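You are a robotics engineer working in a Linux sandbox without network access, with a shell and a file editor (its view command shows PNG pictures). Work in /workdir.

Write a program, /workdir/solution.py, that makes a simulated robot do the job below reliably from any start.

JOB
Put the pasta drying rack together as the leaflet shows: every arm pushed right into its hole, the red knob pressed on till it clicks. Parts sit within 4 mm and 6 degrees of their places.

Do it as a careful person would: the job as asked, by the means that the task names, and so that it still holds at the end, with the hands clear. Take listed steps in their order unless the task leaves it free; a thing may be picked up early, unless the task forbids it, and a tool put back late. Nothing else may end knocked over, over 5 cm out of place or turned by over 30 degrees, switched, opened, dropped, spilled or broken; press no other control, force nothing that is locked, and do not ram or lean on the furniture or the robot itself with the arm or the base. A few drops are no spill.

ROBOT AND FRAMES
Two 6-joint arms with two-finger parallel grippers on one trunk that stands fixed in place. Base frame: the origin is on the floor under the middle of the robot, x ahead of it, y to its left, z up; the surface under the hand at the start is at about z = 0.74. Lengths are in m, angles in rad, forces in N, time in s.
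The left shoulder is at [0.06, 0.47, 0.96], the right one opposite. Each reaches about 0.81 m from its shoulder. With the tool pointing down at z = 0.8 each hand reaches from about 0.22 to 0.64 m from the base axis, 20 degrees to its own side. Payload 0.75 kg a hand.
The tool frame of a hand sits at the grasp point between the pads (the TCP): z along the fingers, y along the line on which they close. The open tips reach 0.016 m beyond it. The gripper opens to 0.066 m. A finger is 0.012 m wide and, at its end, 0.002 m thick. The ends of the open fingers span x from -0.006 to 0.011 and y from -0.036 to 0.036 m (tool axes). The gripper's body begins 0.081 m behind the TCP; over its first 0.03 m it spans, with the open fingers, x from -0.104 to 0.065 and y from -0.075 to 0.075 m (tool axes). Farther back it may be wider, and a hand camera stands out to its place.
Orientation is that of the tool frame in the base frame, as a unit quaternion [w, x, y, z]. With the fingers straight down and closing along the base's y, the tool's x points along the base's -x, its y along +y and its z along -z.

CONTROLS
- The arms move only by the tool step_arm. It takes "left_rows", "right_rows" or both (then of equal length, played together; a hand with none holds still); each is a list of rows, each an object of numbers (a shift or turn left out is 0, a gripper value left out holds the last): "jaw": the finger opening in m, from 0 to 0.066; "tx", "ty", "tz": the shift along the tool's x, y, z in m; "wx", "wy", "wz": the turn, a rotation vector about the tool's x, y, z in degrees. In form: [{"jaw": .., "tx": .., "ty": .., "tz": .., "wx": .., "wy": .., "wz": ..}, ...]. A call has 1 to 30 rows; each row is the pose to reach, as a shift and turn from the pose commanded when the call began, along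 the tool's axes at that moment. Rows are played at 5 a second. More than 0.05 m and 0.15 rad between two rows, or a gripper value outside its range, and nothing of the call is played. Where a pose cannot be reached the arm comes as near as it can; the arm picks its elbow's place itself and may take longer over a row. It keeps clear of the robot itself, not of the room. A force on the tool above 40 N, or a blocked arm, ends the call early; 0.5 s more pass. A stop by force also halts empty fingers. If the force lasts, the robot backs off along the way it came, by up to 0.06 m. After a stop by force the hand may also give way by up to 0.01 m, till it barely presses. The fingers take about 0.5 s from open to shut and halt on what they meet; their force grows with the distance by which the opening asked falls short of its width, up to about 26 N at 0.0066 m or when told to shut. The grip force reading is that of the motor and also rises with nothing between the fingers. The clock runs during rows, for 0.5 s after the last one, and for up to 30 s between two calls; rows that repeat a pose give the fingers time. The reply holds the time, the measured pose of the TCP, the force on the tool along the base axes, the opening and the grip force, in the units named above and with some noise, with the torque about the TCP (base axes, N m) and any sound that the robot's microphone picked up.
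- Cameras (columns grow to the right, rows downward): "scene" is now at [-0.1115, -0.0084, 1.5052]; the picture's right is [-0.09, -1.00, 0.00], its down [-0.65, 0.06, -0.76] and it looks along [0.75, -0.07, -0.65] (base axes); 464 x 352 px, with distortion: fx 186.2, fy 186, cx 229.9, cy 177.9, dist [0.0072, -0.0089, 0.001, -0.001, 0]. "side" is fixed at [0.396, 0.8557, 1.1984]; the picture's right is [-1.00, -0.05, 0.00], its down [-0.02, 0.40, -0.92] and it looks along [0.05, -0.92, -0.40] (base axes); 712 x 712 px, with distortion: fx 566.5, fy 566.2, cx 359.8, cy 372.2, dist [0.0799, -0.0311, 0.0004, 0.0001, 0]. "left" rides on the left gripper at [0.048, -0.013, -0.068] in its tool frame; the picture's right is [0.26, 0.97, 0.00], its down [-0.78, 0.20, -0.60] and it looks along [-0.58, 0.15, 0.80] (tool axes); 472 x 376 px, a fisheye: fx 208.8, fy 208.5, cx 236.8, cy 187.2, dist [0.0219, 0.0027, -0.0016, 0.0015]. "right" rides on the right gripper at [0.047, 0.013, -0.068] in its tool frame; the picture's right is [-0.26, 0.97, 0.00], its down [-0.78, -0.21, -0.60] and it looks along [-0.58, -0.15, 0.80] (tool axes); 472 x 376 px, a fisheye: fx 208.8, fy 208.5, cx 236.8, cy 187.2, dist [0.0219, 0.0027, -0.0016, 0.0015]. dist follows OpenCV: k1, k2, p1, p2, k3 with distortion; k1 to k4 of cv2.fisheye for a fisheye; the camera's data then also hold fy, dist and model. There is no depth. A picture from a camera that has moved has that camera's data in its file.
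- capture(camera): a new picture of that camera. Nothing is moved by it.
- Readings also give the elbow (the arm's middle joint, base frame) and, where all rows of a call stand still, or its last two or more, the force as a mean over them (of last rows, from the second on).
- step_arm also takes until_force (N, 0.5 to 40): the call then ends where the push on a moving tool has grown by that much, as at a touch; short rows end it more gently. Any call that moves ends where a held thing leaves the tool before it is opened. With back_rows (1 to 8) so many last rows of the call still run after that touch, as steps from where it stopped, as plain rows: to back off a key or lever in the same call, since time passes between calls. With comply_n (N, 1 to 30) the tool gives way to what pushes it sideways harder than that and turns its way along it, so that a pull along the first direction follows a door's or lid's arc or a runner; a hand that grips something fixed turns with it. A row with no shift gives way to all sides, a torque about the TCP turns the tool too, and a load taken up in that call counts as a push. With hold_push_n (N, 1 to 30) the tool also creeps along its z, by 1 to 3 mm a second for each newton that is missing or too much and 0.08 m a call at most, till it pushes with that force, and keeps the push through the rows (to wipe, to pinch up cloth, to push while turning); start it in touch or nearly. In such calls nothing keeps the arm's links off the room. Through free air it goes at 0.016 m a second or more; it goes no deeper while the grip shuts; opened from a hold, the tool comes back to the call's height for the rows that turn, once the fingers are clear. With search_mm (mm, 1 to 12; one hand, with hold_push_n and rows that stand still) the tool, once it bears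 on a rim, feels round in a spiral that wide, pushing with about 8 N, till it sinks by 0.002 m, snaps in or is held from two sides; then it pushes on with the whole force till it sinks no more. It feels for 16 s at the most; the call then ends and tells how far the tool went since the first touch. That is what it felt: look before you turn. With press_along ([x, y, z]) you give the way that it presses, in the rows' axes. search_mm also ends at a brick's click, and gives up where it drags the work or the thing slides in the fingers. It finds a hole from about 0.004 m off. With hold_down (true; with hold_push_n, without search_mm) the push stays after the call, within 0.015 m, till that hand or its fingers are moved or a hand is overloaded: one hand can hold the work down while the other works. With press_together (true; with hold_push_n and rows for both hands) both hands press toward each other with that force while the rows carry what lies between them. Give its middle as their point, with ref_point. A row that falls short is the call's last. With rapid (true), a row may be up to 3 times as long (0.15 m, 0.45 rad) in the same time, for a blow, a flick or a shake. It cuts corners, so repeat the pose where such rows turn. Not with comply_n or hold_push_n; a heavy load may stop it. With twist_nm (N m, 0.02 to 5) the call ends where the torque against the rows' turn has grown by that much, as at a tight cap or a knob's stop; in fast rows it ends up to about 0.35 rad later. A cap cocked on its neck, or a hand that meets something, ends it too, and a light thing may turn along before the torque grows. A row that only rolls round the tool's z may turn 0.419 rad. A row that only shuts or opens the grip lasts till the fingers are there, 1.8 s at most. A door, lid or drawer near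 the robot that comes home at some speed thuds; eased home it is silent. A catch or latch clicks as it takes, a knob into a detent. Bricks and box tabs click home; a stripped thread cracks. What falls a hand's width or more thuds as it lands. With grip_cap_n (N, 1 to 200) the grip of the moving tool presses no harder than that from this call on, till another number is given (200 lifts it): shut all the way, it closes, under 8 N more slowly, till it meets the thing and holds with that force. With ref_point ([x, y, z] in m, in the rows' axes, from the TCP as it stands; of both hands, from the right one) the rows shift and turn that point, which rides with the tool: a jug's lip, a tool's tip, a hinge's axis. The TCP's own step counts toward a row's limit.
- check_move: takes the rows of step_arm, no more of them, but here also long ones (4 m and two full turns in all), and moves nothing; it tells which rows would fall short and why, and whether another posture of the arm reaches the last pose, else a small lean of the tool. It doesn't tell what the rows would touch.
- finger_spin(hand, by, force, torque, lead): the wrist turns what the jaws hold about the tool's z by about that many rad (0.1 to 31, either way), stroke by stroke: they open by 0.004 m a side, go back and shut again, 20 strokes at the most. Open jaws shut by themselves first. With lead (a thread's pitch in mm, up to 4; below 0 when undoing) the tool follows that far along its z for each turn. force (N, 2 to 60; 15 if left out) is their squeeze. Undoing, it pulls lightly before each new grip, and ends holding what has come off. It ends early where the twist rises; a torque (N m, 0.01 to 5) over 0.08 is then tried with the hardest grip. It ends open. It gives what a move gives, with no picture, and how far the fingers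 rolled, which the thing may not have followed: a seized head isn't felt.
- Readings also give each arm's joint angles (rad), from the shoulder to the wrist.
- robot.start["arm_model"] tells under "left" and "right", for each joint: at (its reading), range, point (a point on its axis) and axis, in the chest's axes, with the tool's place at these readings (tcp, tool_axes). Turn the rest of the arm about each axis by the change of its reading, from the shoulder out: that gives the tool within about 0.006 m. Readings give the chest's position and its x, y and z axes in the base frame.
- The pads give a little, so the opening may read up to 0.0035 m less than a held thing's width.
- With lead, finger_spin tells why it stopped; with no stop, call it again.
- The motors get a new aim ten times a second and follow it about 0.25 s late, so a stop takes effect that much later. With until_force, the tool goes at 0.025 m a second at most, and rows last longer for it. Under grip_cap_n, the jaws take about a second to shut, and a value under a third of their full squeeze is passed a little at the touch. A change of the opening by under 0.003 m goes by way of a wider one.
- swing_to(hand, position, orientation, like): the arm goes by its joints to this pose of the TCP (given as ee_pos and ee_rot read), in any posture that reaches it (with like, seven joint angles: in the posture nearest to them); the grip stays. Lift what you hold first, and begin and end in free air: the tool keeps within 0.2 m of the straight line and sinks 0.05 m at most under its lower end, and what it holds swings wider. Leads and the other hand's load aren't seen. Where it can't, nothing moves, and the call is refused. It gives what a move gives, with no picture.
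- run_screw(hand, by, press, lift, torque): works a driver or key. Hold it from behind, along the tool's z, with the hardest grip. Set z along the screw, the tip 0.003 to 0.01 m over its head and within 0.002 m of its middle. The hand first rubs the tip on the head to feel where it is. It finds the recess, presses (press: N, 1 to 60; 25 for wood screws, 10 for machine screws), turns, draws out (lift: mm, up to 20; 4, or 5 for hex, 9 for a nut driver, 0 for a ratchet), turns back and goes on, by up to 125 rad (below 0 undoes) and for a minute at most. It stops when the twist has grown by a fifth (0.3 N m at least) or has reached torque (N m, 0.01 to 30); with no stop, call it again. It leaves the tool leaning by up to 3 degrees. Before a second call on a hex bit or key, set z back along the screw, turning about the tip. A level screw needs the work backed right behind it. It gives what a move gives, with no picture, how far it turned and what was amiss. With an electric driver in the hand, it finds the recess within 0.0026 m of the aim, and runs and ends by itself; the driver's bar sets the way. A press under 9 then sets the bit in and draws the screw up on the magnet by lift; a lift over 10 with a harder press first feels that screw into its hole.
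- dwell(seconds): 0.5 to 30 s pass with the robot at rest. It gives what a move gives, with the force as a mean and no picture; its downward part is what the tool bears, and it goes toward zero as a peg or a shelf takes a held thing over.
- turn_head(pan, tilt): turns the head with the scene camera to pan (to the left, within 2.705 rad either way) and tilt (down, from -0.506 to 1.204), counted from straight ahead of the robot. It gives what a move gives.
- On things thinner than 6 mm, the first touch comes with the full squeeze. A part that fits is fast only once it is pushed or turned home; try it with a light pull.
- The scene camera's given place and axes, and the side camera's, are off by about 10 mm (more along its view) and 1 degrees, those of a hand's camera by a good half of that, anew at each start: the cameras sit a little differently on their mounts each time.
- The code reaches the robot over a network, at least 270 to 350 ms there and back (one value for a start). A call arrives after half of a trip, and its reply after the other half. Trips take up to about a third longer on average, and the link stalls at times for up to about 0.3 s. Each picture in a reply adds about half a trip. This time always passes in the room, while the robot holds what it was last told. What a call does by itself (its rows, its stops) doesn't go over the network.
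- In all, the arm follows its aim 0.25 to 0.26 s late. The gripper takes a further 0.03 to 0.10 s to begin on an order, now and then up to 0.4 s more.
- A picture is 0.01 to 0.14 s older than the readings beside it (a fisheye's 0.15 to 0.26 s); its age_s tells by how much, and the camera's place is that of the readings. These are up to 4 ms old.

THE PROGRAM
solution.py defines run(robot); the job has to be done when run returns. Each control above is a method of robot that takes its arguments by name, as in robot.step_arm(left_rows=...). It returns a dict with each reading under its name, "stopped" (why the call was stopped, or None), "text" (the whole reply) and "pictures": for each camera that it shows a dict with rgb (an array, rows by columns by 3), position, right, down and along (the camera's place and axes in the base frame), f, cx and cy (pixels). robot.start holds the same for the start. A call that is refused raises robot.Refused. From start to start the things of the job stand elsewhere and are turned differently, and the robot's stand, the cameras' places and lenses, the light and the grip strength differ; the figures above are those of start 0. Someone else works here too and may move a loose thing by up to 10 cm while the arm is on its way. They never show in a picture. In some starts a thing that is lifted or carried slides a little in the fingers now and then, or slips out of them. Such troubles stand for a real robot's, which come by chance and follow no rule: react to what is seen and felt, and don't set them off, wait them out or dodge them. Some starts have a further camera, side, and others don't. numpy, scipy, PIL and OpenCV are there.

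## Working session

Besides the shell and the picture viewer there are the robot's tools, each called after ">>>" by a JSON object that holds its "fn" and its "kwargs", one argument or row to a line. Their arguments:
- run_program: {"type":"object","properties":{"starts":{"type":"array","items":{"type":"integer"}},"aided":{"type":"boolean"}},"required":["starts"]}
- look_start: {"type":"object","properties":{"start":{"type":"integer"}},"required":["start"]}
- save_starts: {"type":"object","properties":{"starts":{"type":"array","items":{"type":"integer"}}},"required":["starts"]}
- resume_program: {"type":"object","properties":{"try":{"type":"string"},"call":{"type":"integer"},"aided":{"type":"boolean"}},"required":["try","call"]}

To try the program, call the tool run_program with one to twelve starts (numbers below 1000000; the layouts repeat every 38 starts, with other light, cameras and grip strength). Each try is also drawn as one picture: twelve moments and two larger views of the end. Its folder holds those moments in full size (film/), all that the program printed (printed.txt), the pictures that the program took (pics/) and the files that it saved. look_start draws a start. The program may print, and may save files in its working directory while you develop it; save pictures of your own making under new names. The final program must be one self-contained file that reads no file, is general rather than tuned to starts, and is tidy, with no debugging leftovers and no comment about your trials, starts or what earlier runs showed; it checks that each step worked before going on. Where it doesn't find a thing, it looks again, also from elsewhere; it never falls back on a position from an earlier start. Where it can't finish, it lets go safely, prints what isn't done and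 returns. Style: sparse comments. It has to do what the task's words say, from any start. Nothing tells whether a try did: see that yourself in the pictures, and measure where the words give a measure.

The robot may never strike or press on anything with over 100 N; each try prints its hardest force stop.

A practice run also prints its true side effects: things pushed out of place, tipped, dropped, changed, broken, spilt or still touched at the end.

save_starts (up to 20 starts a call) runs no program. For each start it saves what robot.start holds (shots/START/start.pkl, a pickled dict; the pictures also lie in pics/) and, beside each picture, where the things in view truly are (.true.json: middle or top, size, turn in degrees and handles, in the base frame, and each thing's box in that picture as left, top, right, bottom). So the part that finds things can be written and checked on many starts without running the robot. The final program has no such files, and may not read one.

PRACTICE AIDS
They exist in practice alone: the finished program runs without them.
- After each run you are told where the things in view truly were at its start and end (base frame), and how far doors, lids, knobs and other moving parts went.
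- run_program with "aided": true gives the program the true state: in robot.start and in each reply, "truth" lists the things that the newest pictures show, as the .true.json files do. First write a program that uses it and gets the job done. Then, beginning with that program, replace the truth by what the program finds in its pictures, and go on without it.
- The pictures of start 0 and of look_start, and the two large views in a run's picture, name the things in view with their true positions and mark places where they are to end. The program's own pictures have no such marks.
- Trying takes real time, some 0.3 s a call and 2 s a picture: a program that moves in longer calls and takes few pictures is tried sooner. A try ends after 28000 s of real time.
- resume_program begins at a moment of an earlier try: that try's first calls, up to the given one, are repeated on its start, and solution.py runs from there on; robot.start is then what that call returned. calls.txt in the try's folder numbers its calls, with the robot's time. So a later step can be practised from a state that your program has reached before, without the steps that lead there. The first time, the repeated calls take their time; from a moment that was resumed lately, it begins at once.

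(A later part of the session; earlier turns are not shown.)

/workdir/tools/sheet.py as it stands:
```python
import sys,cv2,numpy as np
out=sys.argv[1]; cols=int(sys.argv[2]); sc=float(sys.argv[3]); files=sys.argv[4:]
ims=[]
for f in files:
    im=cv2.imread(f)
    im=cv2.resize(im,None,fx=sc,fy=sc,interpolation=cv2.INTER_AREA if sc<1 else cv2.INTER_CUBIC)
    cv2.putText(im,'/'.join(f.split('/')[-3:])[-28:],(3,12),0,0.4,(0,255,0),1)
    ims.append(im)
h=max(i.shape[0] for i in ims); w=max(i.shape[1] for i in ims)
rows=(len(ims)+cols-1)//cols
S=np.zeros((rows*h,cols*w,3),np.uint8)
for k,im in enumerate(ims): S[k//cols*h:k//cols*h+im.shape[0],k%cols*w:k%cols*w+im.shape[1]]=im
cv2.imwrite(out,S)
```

View /workdir/tmp/a.png

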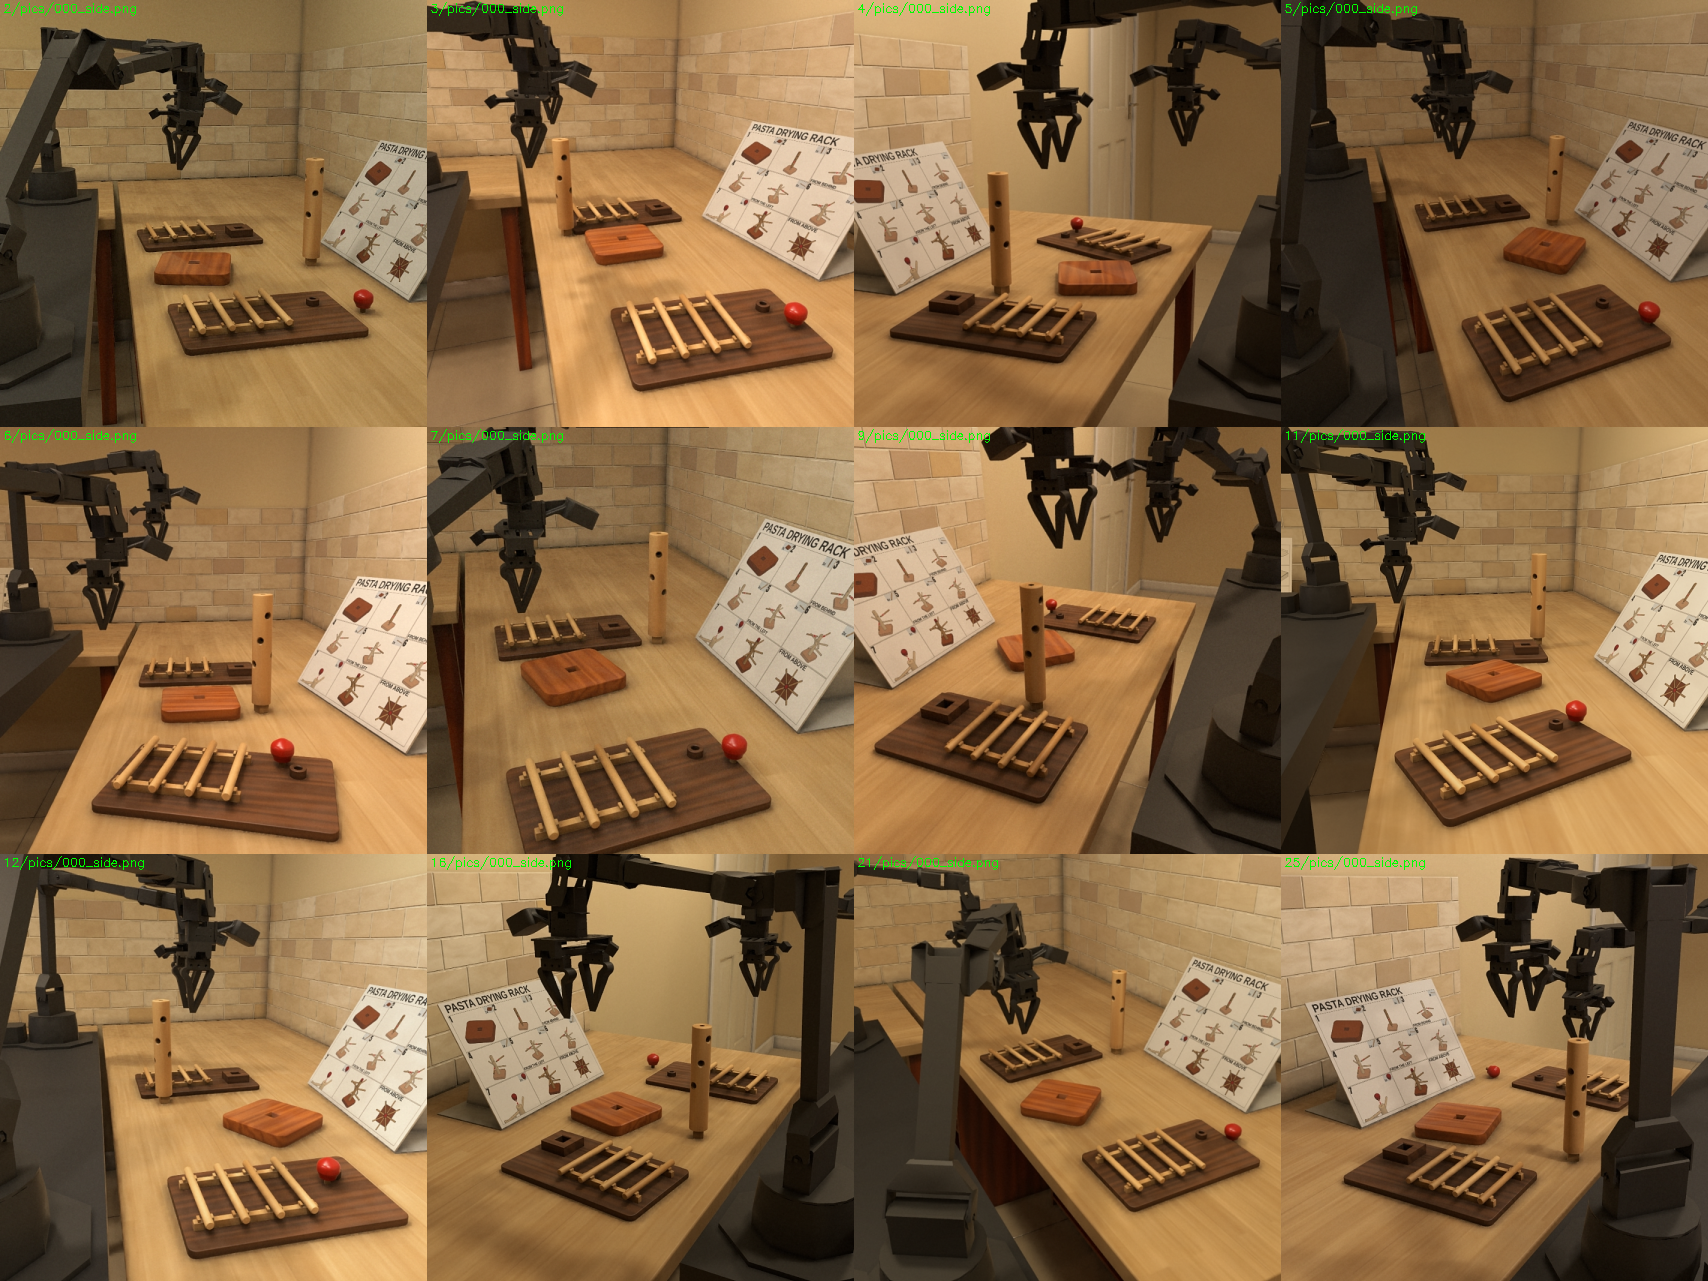

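View /workdir/tmp/b.png

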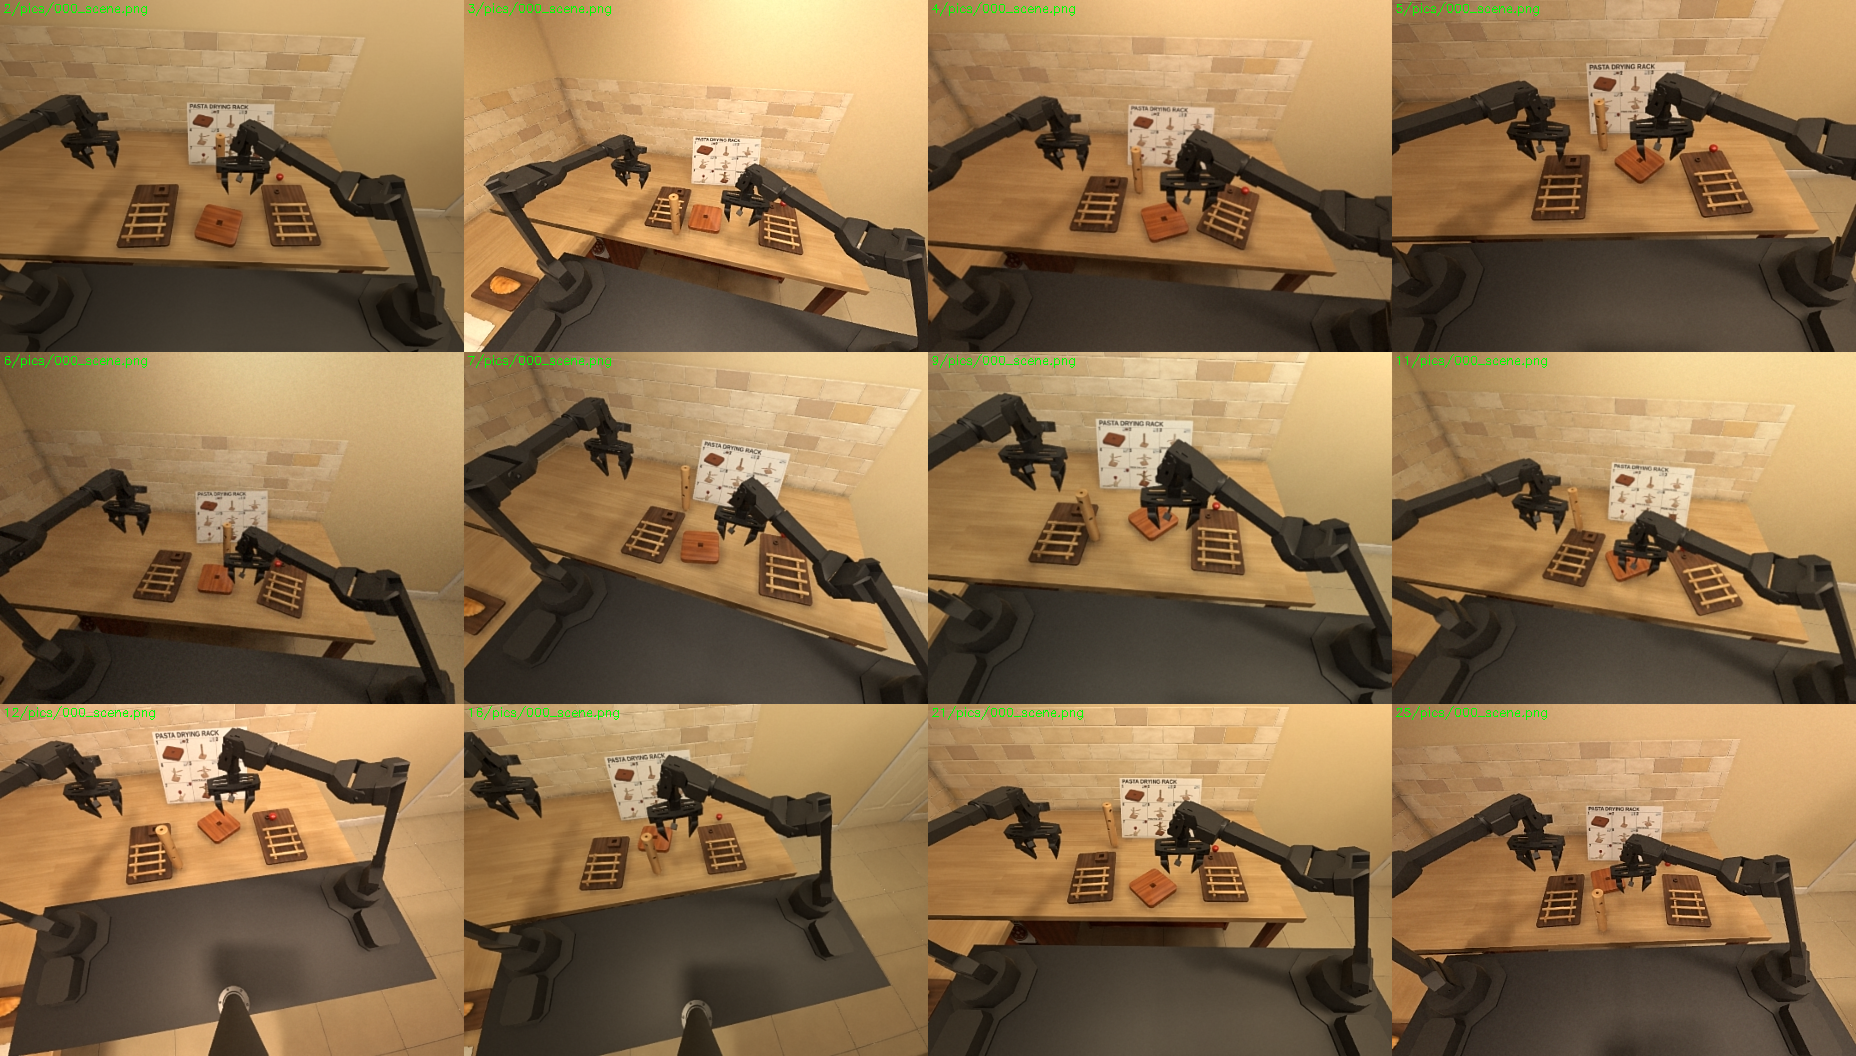

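```bash
cd /workdir; python3 -c "
import cv2,pickle
for s in range(40):
    d=pickle.load(open(f'shots/{s}/start.pkl','rb')); p=d['pictures']
    print(s,[(c,p[c]['rgb'].shape[:2],p[c]['f']) for c in p], p['side']['position'],p['scene']['position'])
im=cv2.imread('shots/25/pics/000_side.png')[230:500,20:330]
cv2.imwrite('tmp/a.png',cv2.resize(im,None,fx=4,fy=4,interpolation=cv2.INTER_CUBIC))
" | head -16
```

```text
0 [('scene', (352, 464), 186.2), ('right', (376, 472), 208.8), ('left', (376, 472), 208.8), ('side', (712, 712), 566.5)] [0.396  0.8557 1.1984] [-0.1115 -0.0084  1.5052]
1 [('scene', (352, 464), 210.8), ('right', (376, 472), 208.8), ('left', (376, 472), 208.8), ('side', (712, 712), 606.7)] [0.1394 0.7297 1.0897] [-0.1186 -0.0153  1.4948]
2 [('scene', (352, 464), 226.1), ('right', (376, 472), 208.8), ('left', (376, 472), 208.8), ('side', (712, 712), 945.6)] [ 0.223  -1.153   1.1457] [-1.1500e-01  1.3000e-03  1.4984e+00]
3 [('scene', (352, 464), 192.0), ('right', (376, 472), 208.8), ('left', (376, 472), 208.8), ('side', (712, 712), 677.9)] [ 0.3233 -0.7727  1.1597] [-0.1104  0.0243  1.5133]
4 [('scene', (352, 464), 226.3), ('right', (376, 472), 208.8), ('left', (376, 472), 208.8), ('side', (712, 712), 980.2)] [0.0757 1.1471 1.1496] [-0.1127  0.0081  1.503 ]
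5 [('scene', (352, 464), 230.7), ('right', (376, 472), 208.8), ('left', (376, 472), 208.8), ('side', (712, 712), 681.8)] [ 0.1644 -0.8857  1.2035] [-1.223e-01 -1.300e-03  1.488e+00]
6 [('scene', (352, 464), 198.9), ('right', (376, 472), 208.8), ('left', (376, 472), 208.8), ('side', (712, 712), 732.4)] [ 0.4688 -0.7725  1.0542] [-0.1084  0.0083  1.5117]
7 [('scene', (352, 464), 215.8), ('right', (376, 472), 208.8), ('left', (376, 472), 208.8), ('side', (712, 712), 871.3)] [ 0.3048 -0.7433  1.1879] [-0.1209  0.026   1.4951]
8 [('scene', (352, 464), 217.4), ('right', (376, 472), 208.8), ('left', (376, 472), 208.8), ('side', (712, 712), 980.2)] [0.091  1.198  1.2524] [-0.1086  0.0045  1.5108]
9 [('scene', (352, 464), 240.9), ('right', (376, 472), 208.8), ('left', (376, 472), 208.8), ('side', (712, 712), 690.8)] [0.1125 0.9115 1.1802] [-0.1205  0.0066  1.4905]
10 [('scene', (352, 464), 197.6), ('right', (376, 472), 208.8), ('left', (376, 472), 208.8), ('side', (712, 712), 728.5)] [0.2167 0.8467 1.0575] [-0.1151  0.0121  1.4995]
11 [('scene', (352, 464), 209.4), ('right', (376, 472), 208.8), ('left', (376, 472), 208.8), ('side', (712, 712), 759.2)] [ 0.334  -0.8428  1.0907] [-0.115   0.0154  1.5004]
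12 [('scene', (352, 464), 194.1), ('right', (376, 472), 208.8), ('left', (376, 472), 208.8), ('side', (712, 712), 752.7)] [ 0.1868 -0.8781  1.1137] [-0.1394 -0.0111  1.4716]
13 [('scene', (352, 464), 211.2), ('right', (376, 472), 208.8), ('left', (376, 472), 208.8), ('side', (712, 712), 717.1)] [ 0.2202 -0.8077  1.1342] [-0.1186 -0.0087  1.4935]
14 [('scene', (352, 464), 228.2), ('right', (376, 472), 208.8), ('left', (376, 472), 208.8), ('side', (712, 712), 718.9)] [ 0.1899 -0.7885  1.1305] [-0.1229  0.0042  1.4873]
15 [('scene', (352, 464), 193.8), ('right', (376, 472), 208.8), ('left', (376, 472), 208.8), ('side', (712, 712), 826.9)] [-0.2341  0.4974  1.2823] [-0.1138  0.0072  1.5009]
```

View /workdir/tmp/a.png

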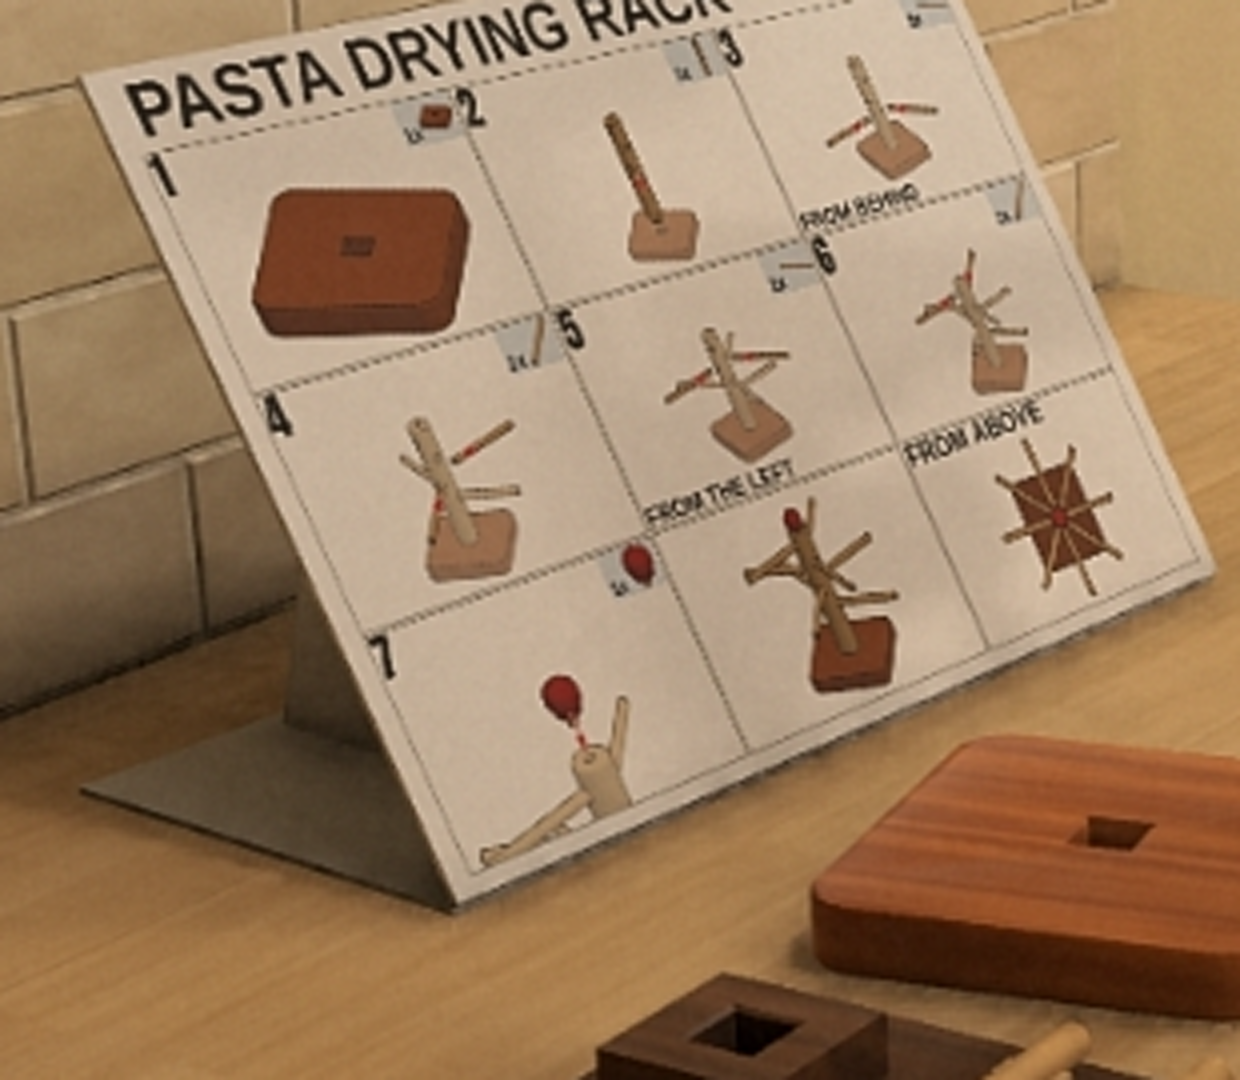

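```bash
cd /workdir; mkdir -p exp; cat > exp/base.py <<'E'
import numpy as np, cv2, pickle, time
from scipy.spatial.transform import Rotation as Rot
np.set_printoptions(precision=4, suppress=True, linewidth=160)
def unit(v):
    v=np.asarray(v,float); return v/np.linalg.norm(v)
def q2R(q): return Rot.from_quat([q[1],q[2],q[3],q[0]]).as_matrix()
def R2q(R):
    q=Rot.from_matrix(R).as_quat(); return [float(q[3]),float(q[0]),float(q[1]),float(q[2])]
def toolR(az,pitch,roll=0):
    # fingers point toward azimuth az, pitch below horizontal (deg); camera below
    a,p=np.radians([az,pitch]); z=np.array([np.cos(a)*np.cos(p),np.sin(a)*np.cos(p),-np.sin(p)])
    y=np.array([-np.sin(a),np.cos(a),0]); R=np.c_[np.cross(y,z),y,z]
    return R@Rot.from_rotvec([0,0,np.radians(roll)]).as_matrix()
LOG=[]
class Rb:
    def __init__(s,robot): s.r=robot; s.last=robot.start; LOG.append(('start',{},robot.start))
    def call(s,name,**k):
        t=time.time()
        try: o=getattr(s.r,name)(**k)
        except s.r.Refused as e:
            print('REFUSED',name,e); return None
        LOG.append((name,k,o))
        if 'left_ee_pos' in o: s.last=o
        if o.get('stopped'): print('stopped',name,o['stopped'])
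        return o
    def pose(s,h): return np.array(s.last[h+'_ee_pos']),q2R(s.last[h+'_ee_rot'])
    def swing(s,h,p,R,**k): return s.call('swing_to',hand=h,position=[float(x) for x in p],orientation=R2q(R),**k)
    def rows(s,h,p,R,jaw=None,step=0.02,astep=0.12,hold=0):
        p0,R0=s.pose(h); d=R0.T@(np.array(p)-p0); w=Rot.from_matrix(R0.T@R).as_rotvec()
        n=int(max(1,np.ceil(np.linalg.norm(d)/step),np.ceil(np.linalg.norm(w)/astep)))
        n=min(n,30-hold)
        rows=[]
        for i in list(range(1,n+1))+[n]*hold:
            r=dict(zip(['tx','ty','tz','wx','wy','wz'],[float(x) for x in np.r_[d*i/n,np.degrees(w)*i/n]]))
            if jaw is not None: r['jaw']=jaw
            rows.append(r)
        return rows
    def move(s,h,p,R,jaw=None,step=0.02,astep=0.12,hold=0,**k):
        return s.call('step_arm',**{h+'_rows':s.rows(h,p,R,jaw,step,astep,hold)},**k)
    def jaw(s,h,j,**k): return s.call('step_arm',**{h+'_rows':[{'jaw':j}]*2},**k)
    def cap(s,c): return s.call('capture',camera=c)
def save(): pickle.dump(LOG,open('log.pkl','wb'))
E
cat > exp/e1.py <<'E'
def run(robot):
    b=Rb(robot)
    print(robot.start.keys()); print(robot.start.get('truth'))
    o=b.swing('right',[0.55,-0.08,0.90],toolR(25,62)); print(o['text'],o.keys())
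    o=b.cap('right'); print(o['text'],o.keys())
    o=b.move('right',[0.66,-0.06,0.87],toolR(25,62)); print(o['text'],o.keys(),o['pictures'].keys())
    o=b.cap('right')
    o=b.move('right',[0.42,-0.03,0.83],toolR(45,80)); 
    o=b.cap('right')
    o=b.move('right',[0.40,-0.1,0.95],toolR(45,80)); 
    o=b.swing('left',[0.58,0.27,0.93],toolR(-20,45)); print(o['text'])
    o=b.cap('left')
    o=b.move('left',[0.62,0.26,0.86],toolR(-20,45)); 
    o=b.cap('left')
    o=b.move('left',[0.64,0.255,0.80],toolR(-20,55)); 
    o=b.cap('left')
    o=b.move('left',[0.55,0.28,0.90],toolR(-20,55)); 
    o=b.move('left',[0.44,0.32,0.83],toolR(-99,70)); print(o['text'])
    o=b.cap('left')
    o=b.move('right',[0.59,-0.26,0.81],toolR(20,70)); 
    o=b.cap('right')
    o=b.call('check_move',right_rows=[{'tx':-0.5}]); print(o)
    o=b.cap('side');o=b.cap('scene')
    save()
E
cat exp/base.py exp/e1.py > solution.py
```

```text
(no output)
```

>>> {"fn": "run_program", "kwargs": {
  "starts": [0],
  "aided": true
}}

```text
start 0: the program ran to its end; ended at 28 s after 21 calls; force stops 0; side effects: none; picture: runs/004_start0/film.png
truly, at the start (base frame, m): rack foot middle [0.412, 0.001, 0.753], turned 110.0 degrees; rack post middle [0.695, 0.236, 0.862], turned -60.0 degrees; drying arm middle [0.393, 0.295, 0.77], turned -99.0 degrees; drying arm middle [0.424, -0.346, 0.77], turned -64.0 degrees; drying arm middle [0.441, 0.288, 0.77], turned -99.0 degrees; drying arm middle [0.467, -0.325, 0.77], turned -64.0 degrees; drying arm middle [0.488, 0.28, 0.77], turned -99.0 degrees; drying arm middle [0.51, -0.304, 0.77], turned -64.0 degrees; drying arm middle [0.535, 0.273, 0.77], turned -99.0 degrees; drying arm middle [0.553, -0.283, 0.77], turned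 -64.0 degrees; top knob middle [0.615, -0.248, 0.773], turned 112.0 degrees; drying board middle [0.518, 0.276, 0.756], turned -99.0 degrees; drying board middle [0.535, -0.291, 0.754], turned -64.0 degrees
truly, at the end (base frame, m): rack foot middle [0.412, 0.001, 0.753], turned 110.0 degrees; rack post middle [0.695, 0.236, 0.862], turned -60.0 degrees; drying arm middle [0.393, 0.295, 0.77], turned -99.0 degrees; drying arm middle [0.424, -0.346, 0.77], turned -64.0 degrees; drying arm middle [0.441, 0.288, 0.77], turned -99.0 degrees; drying arm middle [0.467, -0.325, 0.77], turned -64.0 degrees; drying arm middle [0.488, 0.28, 0.77], turned -99.0 degrees; drying arm middle [0.51, -0.304, 0.77], turned -64.0 degrees; drying arm middle [0.535, 0.273, 0.77], turned -99.0 degrees; drying arm middle [0.553, -0.283, 0.77], turned -64.0 degrees; top knob middle [0.615, -0.248, 0.773], turned 112.0 degrees; drying board middle [0.535, -0.291, 0.754], turned -64.0 degrees; drying board middle [0.518, 0.276, 0.756], turned -99.0 degrees; pasta rack leaflet middle [0.899, -0.005, 0.873], turned -97.0 degrees
1, -0.0001, 0.96]
chest axes: [[1.0, 0.0, 0.0], [0.0, 1.0, 0.0], [0.0, 0.0, 1.0]]
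head pan, tilt: [-0.087, 0.712]
{'stopped': None, 'text': 'right hand would fall short: row 1 (row 1: joint 2 at its end (1 is at the shoulder); short by 0.395 m and 0.0 rad; no clear posture reaches the last pose from here)', 'right hand would fall short': 'row 1 (row 1: joint 2 at its end (1 is at the shoulder); short by 0.395 m and 0.0 rad; no clear posture reaches the last pose from here)', 'truth': [{'name': 'rack foot', 'centre': [0.412, 0.001, 0.753], 'size': [0.16, 0.16, 0.026], 'yaw': 110.0, 'tilt': 0, 'foot_top_z': [0.74, 0.766]}, {'name': 'rack post', 'centre': [0.695, 0.236, 0.862], 'size': [0.04, 0.04, 0.245], 'yaw': -60.0, 'tilt': 0, 'foot_top_z': [0.74, 0.985]}, {'name': 'drying arm', 'centre': [0.393, 0.295, 0.77], 'size': [0.15, 0.012, 0.012], 'yaw': -99.0, 'tilt': 11, 'foot_top_z': [0.763, 0.777]}, {'name': 'drying arm', 'centre': [0.424, -0.346, 0.77], 'size': [0.15, 0.012, 0.012], 'yaw': -64.0, 'tilt': 11, 'foot_top_z': [0.763, 0.777]}, {'name': 'drying arm', 'centre': [0.441, 0.288, 0.77], 'size': [0.15, 0.012, 0.012], 'yaw': -99.0, 'tilt': 11, 'foot_top_z': [0.763, 0.777]}, {'name': 'drying arm', 'centre': [0.467, -0.325, 0.77], 'size': [0.15, 0.012, 0.012], 'yaw': -64.0, 'tilt': 11, 'foot_top_z': [0.763, 0.777]}, {'name': 'drying arm', 'centre': [0.488, 0.28, 0.77], 'size': [0.15, 0.012, 0.012], 'yaw': -99.0, 'tilt': 11, 'foot_top_z': [0.763, 0.777]}, {'name': 'drying arm', 'centre': [0.51, -0.304, 0.77], 'size': [0.15, 0.012, 0.012], 'yaw': -64.0, 'tilt': 11, 'foot_top_z': [0.763, 0.777]}, {'name': 'drying arm', 'centre': [0.535, 0.273, 0.77], 'size': [0.15, 0.012, 0.012], 'yaw': -99.0, 'tilt': 11, 'foot_top_z': [0.763, 0.777]}, {'name': 'drying arm', 'centre': [0.553, -0.283, 0.77], 'size': [0.15, 0.012, 0.012], 'yaw': -64.0, 'tilt': 11, 'foot_top_z':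 [0.763, 0.777]}, {'name': 'top knob', 'centre': [0.615, -0.248, 0.773], 'size': [0.035, 0.035, 0.043], 'yaw': 112.0, 'tilt': 0, 'foot_top_z': [0.752, 0.795]}, {'name': 'drying board', 'centre': [0.535, -0.291, 0.754], 'size': [0.19, 0.31, 0.029], 'yaw': -64.0, 'tilt': 0, 'foot_top_z': [0.74, 0.769]}, {'name': 'drying board', 'centre': [0.518, 0.276, 0.756], 'size': [0.19, 0.31, 0.032], 'yaw': -99.0, 'tilt': 0, 'foot_top_z': [0.74, 0.772]}, {'name': 'pasta rack leaflet', 'centre': [0.899, -0.005, 0.873], 'size': [0.42, 0.193, 0.265], 'yaw': -97.0, 'tilt': 0, 'foot_top_z': [0.74, 1.005]}], 'pictures': {}}
```

```bash
cd /workdir; ls -R runs/004_start0 | head -60; cut -c1-200 runs/004_start0/calls.txt; grep -v "^\[{" runs/004_start0/printed.txt | cut -c1-250 | head -50
```

```text
runs/004_start0:
calls.txt
film
film.png
log.pkl
pics
printed.txt
solution.py

runs/004_start0/film:
00_0s.png
01_7s.png
02_7s.png
03_13s.png
04_13s.png
05_19s.png
06_19s.png
07_27s.png
08_27s.png
09_28s.png
10_28s.png
11_28s.png

runs/004_start0/pics:
000_left.json
000_left.png
000_right.json
000_right.png
000_scene.json
000_scene.png
000_side.json
000_side.png
002_right.json
002_right.png
004_right.json
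004_right.png
007_right.json
007_right.png
011_left.json
011_left.png
013_left.json
013_left.png
015_left.json
015_left.png
019_left.json
019_left.png
022_right.json
022_right.png
024_side.json
024_side.png
025_scene.json
025_scene.png
1 1.7 s swing_to
2 2.0 s capture
3 3.7 s step_arm
4 4.0 s capture
5 7.2 s step_arm
6 7.5 s capture
7 10.0 s step_arm
8 12.6 s swing_to
9 12.9 s capture
10 14.6 s step_arm
11 14.9 s capture
12 16.5 s step_arm
13 16.8 s capture
14 19.1 s step_arm
15 22.4 s step_arm
16 22.7 s capture
17 26.6 s step_arm
18 26.9 s capture
19 27.4 s check_move
20 27.7 s capture
21 28.2 s capture
dict_keys(['stopped', 'text', 't', 'left_ee_pos', 'left_ee_rot', 'left_wrist_force', 'left_moment', 'left_width', 'left_grasp_force', 'left_joint angles', 'left_elbow', 'right_ee_pos', 'right_ee_rot', 'right_wrist_force', 'right_moment', 'right_width
t: 1.7
left_ee_pos: [0.3437, 0.2373, 1.0856]
left_ee_rot: [-0.006, 0.002, 1.0, 0.004]
left_wrist_force: [2.6, -0.6, 2.1]
left_moment: [0.01, 0.18, -0.04]
left_width: 0.066
left_grasp_force: 0.0
left_joint angles: [0.686, 0.038, 0.0, 1.44, 0.002, 1.679, 0.681]
left_elbow: [0.1151, 0.425, 1.2569]
right_ee_pos: [0.5488, -0.0816, 0.895]
right_ee_rot: [0.229, -0.206, 0.95, 0.05]
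right_wrist_force: [2.9, 1.4, 4.8]
right_moment: [-0.23, 0.22, -0.02]
right_width: 0.066
right_grasp_force: 0.0
right_joint angles: [0.712, 0.733, 0.0, 1.073, -0.166, 0.887, 0.36]
right_elbow: [0.246, -0.3101, 1.1429]
chest position: [-0.0001, -0.0001, 0.96]
chest axes: [[1.0, 0.0, 0.0], [0.0, 1.0, 0.0], [0.0, 0.0, 1.0]]
head pan, tilt: [-0.087, 0.712] dict_keys(['stopped', 'text', 't', 'left_ee_pos', 'left_ee_rot', 'left_wrist_force', 'left_moment', 'left_width', 'left_grasp_force', 'left_joint angles', 'left_elbow', 'right_ee_pos', 'right_ee_rot', 'right_wrist_forc
taken dict_keys(['stopped', 'text', 'taken', 'truth', 'pictures'])
t: 3.7
left_ee_pos: [0.3437, 0.2373, 1.0855]
left_ee_rot: [-0.006, 0.003, 1.0, 0.004]
left_wrist_force: [1.7, -2.4, 1.3]
left_moment: [0.0, 0.15, -0.02]
left_width: 0.066
left_grasp_force: 0.1
left_joint angles: [0.686, 0.038, 0.0, 1.44, 0.002, 1.679, 0.681]
left_elbow: [0.1151, 0.425, 1.2569]
right_ee_pos: [0.6183, -0.0673, 0.8703]
right_ee_rot: [0.23, -0.213, 0.948, 0.048]
right_wrist_force: [-6.4, -4.0, 1.8]
right_moment: [0.06, -0.2, 0.0]
right_width: 0.066
right_grasp_force: 0.1
right_joint angles: [0.654, 1.206, 0.0, 0.241, -0.11, 1.232, 0.222]
right_elbow: [0.2989, -0.2858, 1.0109]
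right hand out of reach, approached as far as the arm can: row 4 (row 4: joint 2 at its end (1 is at the shoulder); short by 0.003 m and 0.0 rad)
right joints allow a turn about the tool's z of: [2.793, -3.142]
chest position: [-0.0001, -0.0001, 0.96]
chest axes: [[1.0, 0.0, 0.0], [0.0, 1.0, 0.0], [0.0, 0.0, 1.0]]
head pan, tilt: [-0.087, 0.712] dict_keys(['stopped', 'text', 't', 'left_ee_pos', 'left_ee_rot', 'left_wrist_force', 'left_moment', 'left_width', 'left_grasp_force', 'left_joint angles', 'left_elbow', 'right_ee_pos', 'right_ee_rot', 'right_wrist_forc
t: 12.6
left_ee_pos: [0.5781, 0.2699, 0.9259]
left_ee_rot: [0.37, 0.16, 0.913, -0.065]
left_wrist_force: [1.0, 0.9, 4.7]
left_moment: [0.08, 0.33, 0.05]
left_width: 0.066
```

View /workdir/runs/004_start0/film.png

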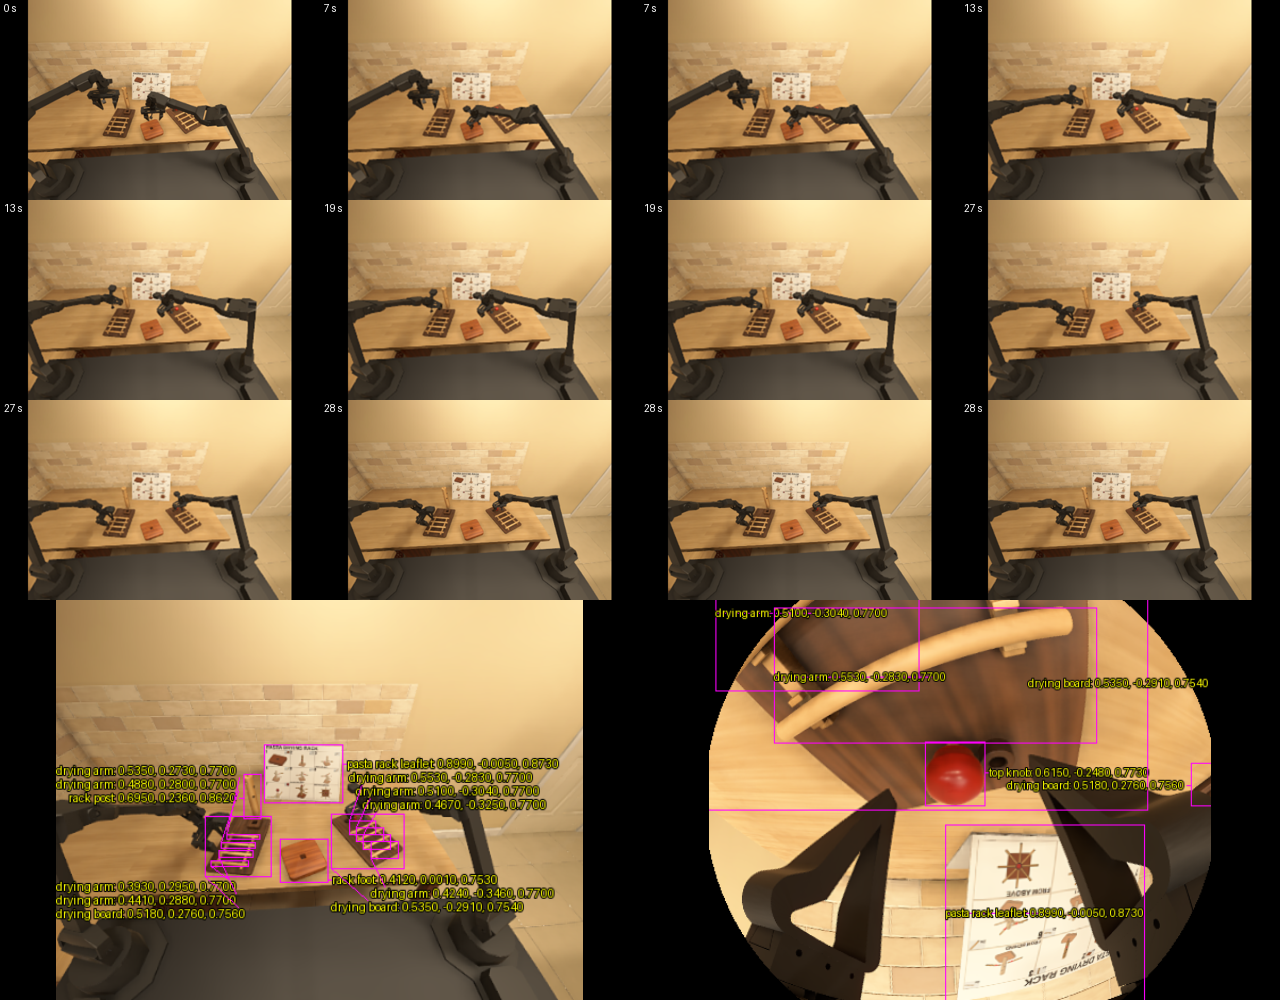

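```bash
cd /workdir; P=runs/004_start0/pics; python3 tools/sheet.py tmp/a.png 3 1.4 $P/004_right.png $P/007_right.png $P/011_left.png $P/013_left.png $P/015_left.png $P/019_left.png
```

```text
(no output)
```

View /workdir/tmp/a.png

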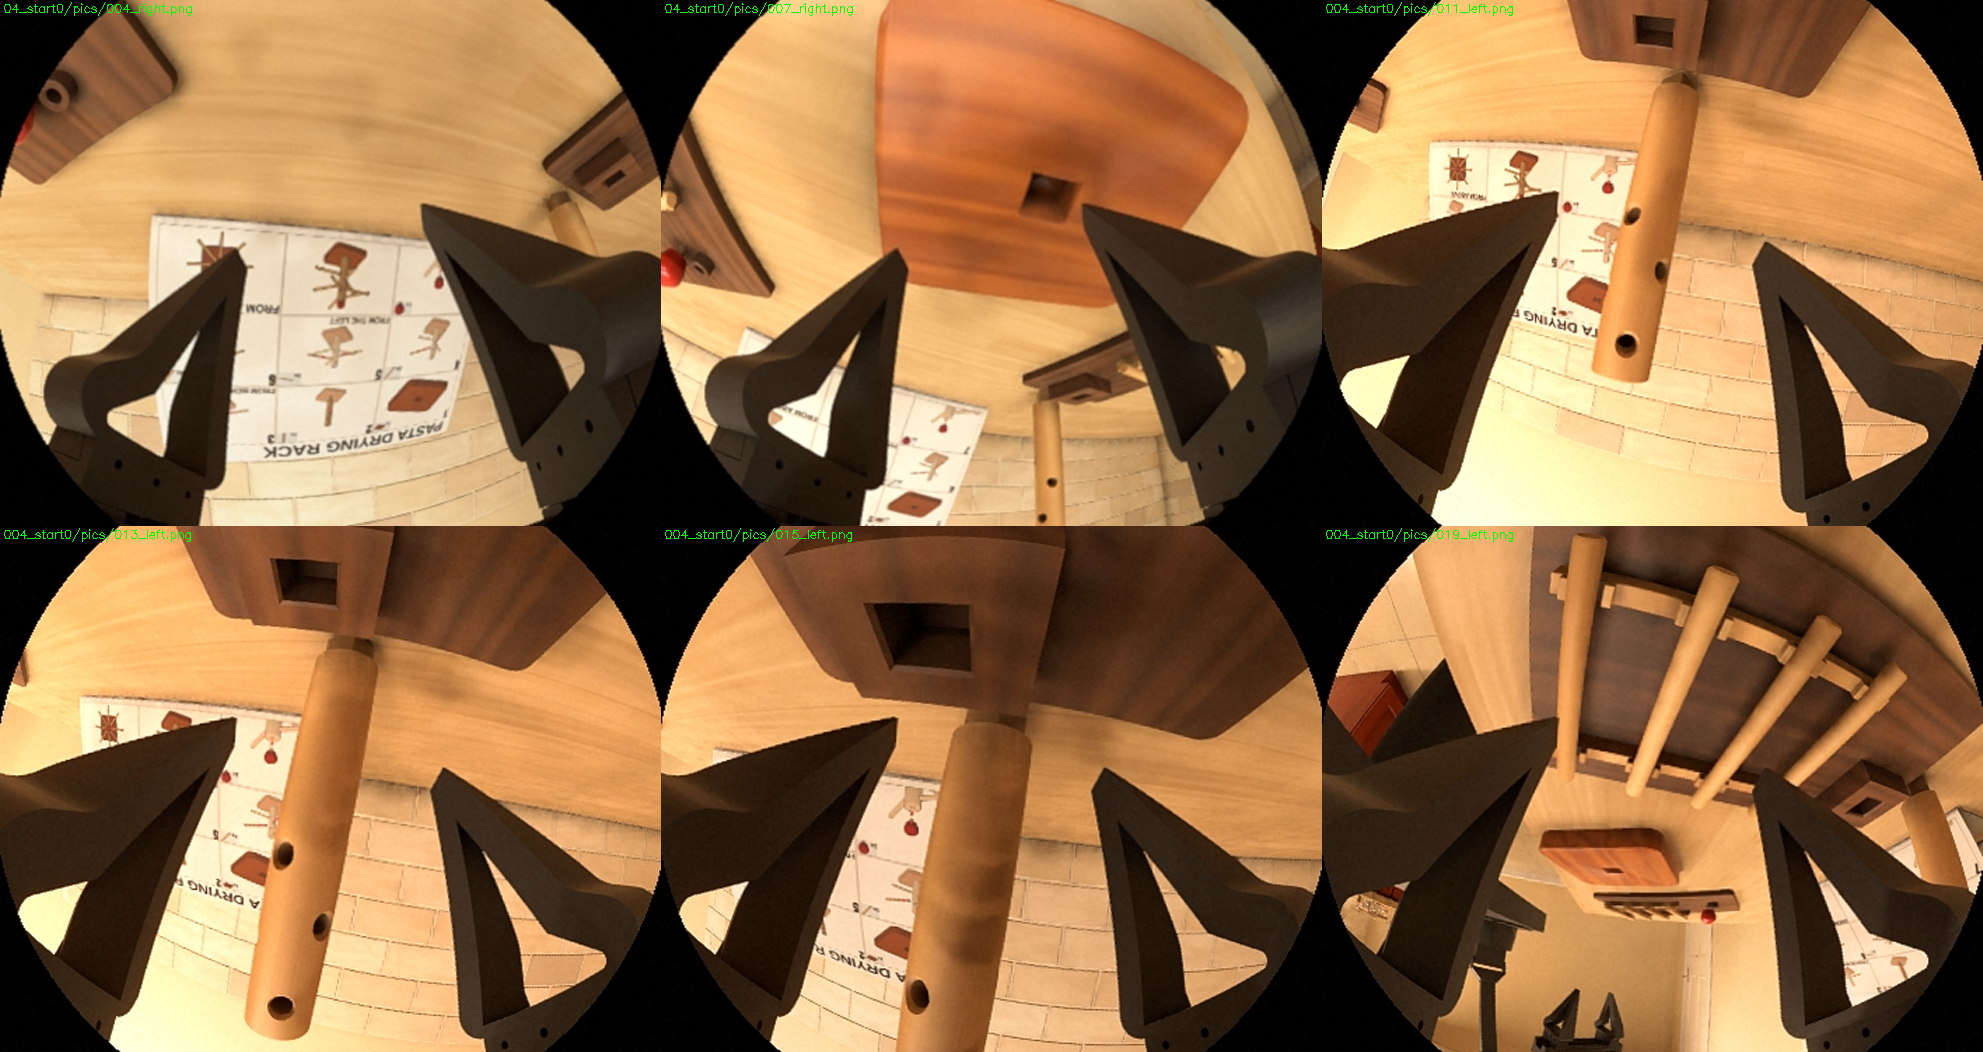

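```bash
cd /workdir; cat > tools/cam.py <<'E'
import numpy as np,cv2,json,glob,pickle
from scipy.spatial.transform import Rotation as Rot
np.set_printoptions(precision=4, suppress=True, linewidth=170)
def camR(p):
    R=np.c_[p['right'],p['down'],p['along']]; u,_,v=np.linalg.svd(R); return u@v
def projc(p,X):
    X=np.asarray(X,float); d=np.asarray(p['dist'])
    x,y,z=X[...,0],X[...,1],X[...,2]
    if p['model']=='fisheye':
        r=np.hypot(x,y)+1e-12; t=np.arctan2(r,z); t2=t*t
        s=t*(1+t2*(d[0]+t2*(d[1]+t2*(d[2]+t2*d[3]))))/r
        u,v=x*s,y*s
    else:
        x,y=x/z,y/z; r2=x*x+y*y; k=1+r2*(d[0]+r2*(d[1]+r2*d[4]))
        u=x*k+2*d[2]*x*y+d[3]*(r2+2*x*x); v=y*k+d[2]*(r2+2*y*y)+2*d[3]*x*y
    return np.stack([p['f']*u+p['cx'],p['fy']*v+p['cy']],-1)
def proj(p,X): return projc(p,(np.asarray(X)-p['position'])@camR(p))
def sample(im,uv):
    uv=uv.astype(np.float32); return cv2.remap(im,uv[...,0],uv[...,1],cv2.INTER_LINEAR)
def start(s): return pickle.load(open(f'/workdir/shots/{s}/start.pkl','rb'))
def truth(s):
    th={}
    for f in glob.glob(f'/workdir/shots/{s}/pics/*.true.json'):
        for t in json.load(open(f))['things']: th[(t['name'],tuple(t['centre']))]=t
    return [t for k,t in sorted(th.items())]
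def get(th,n): return [t for t in th if t['name']==n]
E
cat > tmp/u.py <<'E'
import sys; sys.path.insert(0,'tools')
from cam import *
tiles=[]
for s in range(38):
    d=start(s); p=d['pictures']['side']; t=get(truth(s),'rack post')[0]
    c=np.array(t['centre']); v=c-p['position']; v[2]=0; v/=np.linalg.norm(v); n=np.array([-v[1],v[0],0])
    U,Z=np.meshgrid(np.linspace(0.04,-0.04,80),np.linspace(0.14,-0.14,280))
    X=c+U[...,None]*n+Z[...,None]*[0,0,1]
    im=sample(p['rgb'],proj(p,X))[...,::-1].copy()
    az=(np.degrees(np.arctan2(-v[1],-v[0]))-t['yaw'])%180
    cv2.putText(im,f'{s}:{az:.0f}',(0,10),0,0.4,(0,0,255),1)
    tiles.append((az,im))
tiles.sort(key=lambda a:a[0])
T=[t[1] for t in tiles]
cv2.imwrite('tmp/a.png',cv2.resize(np.vstack([np.hstack(T[:19]),np.hstack(T[19:])]),None,fx=1.25,fy=1.25))
E
python3 tmp/u.py
```

```text
(no output)
```

View /workdir/tmp/a.png

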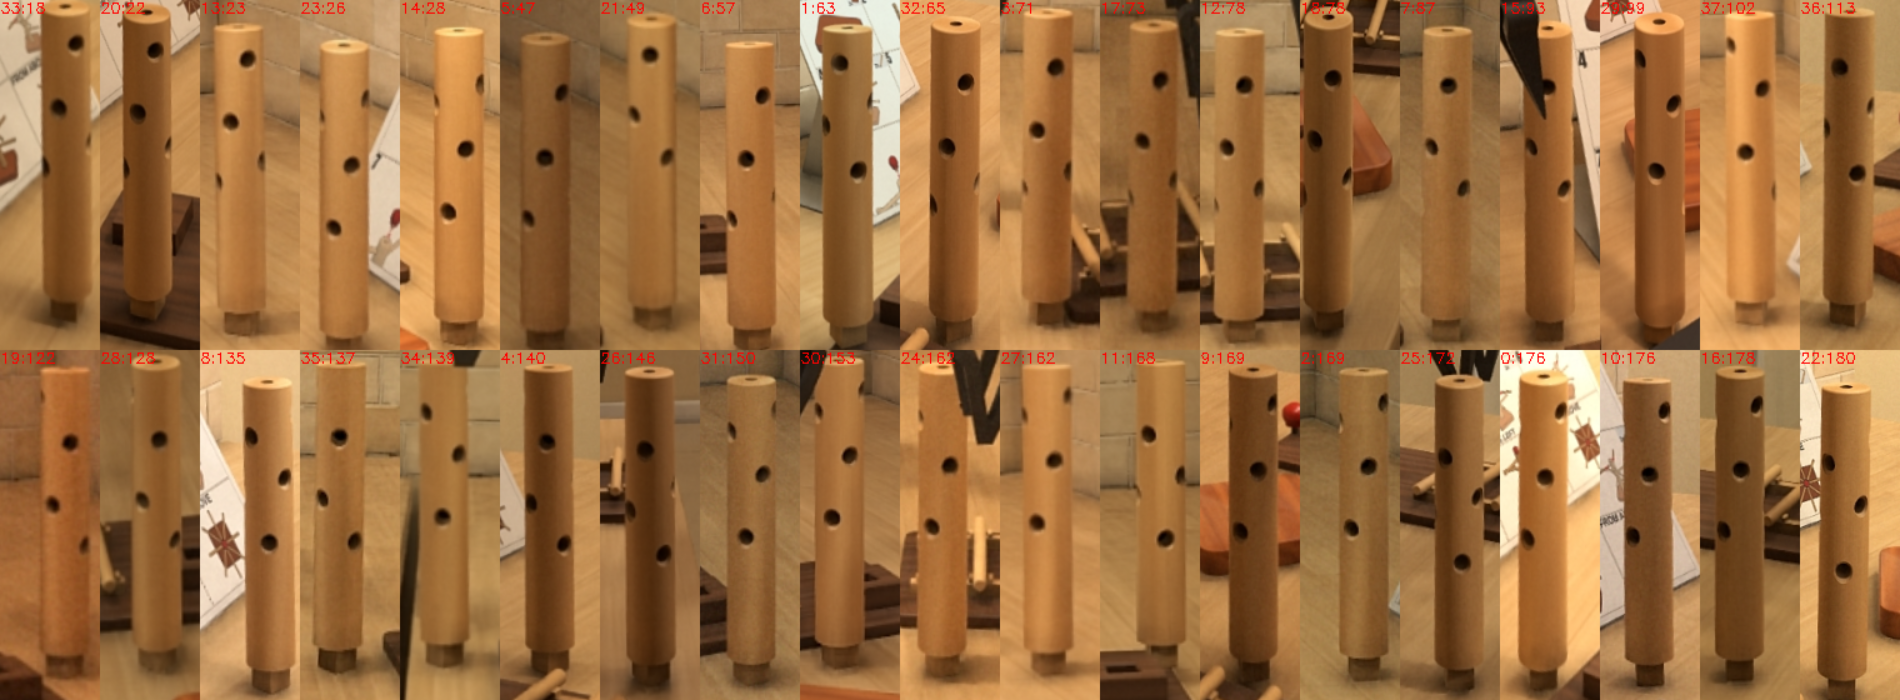

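```bash
cd /workdir; cat > tools/crop.py <<'E'
import sys,cv2,numpy as np
# crop.py out cols size file:x:y:half ...
out=sys.argv[1]; cols=int(sys.argv[2]); S=int(sys.argv[3]); T=[]
for a in sys.argv[4:]:
    f,x,y,h=a.split(':'); x,y,h=int(x),int(y),int(h)
    im=cv2.copyMakeBorder(cv2.imread(f),h,h,h,h,0)[y:y+2*h,x:x+2*h]
    T.append(cv2.resize(im,(S,S),interpolation=cv2.INTER_CUBIC))
while len(T)%cols: T.append(T[0]*0)
cv2.imwrite(out,np.vstack([np.hstack(T[i:i+cols]) for i in range(0,len(T),cols)]))
E
P=runs/004_start0/pics; python3 tools/crop.py tmp/a.png 4 400 $P/013_left.png:200:340:30 $P/013_left.png:212:260:45 $P/011_left.png:250:65:25 $P/007_right.png:278:140:35 $P/019_left.png:280:50:35 $P/022_right.png:205:165:45 shots/7/pics/000_side.png:512:535:35 shots/2/pics/000_side.png:605:500:30
```

```text
(no output)
```

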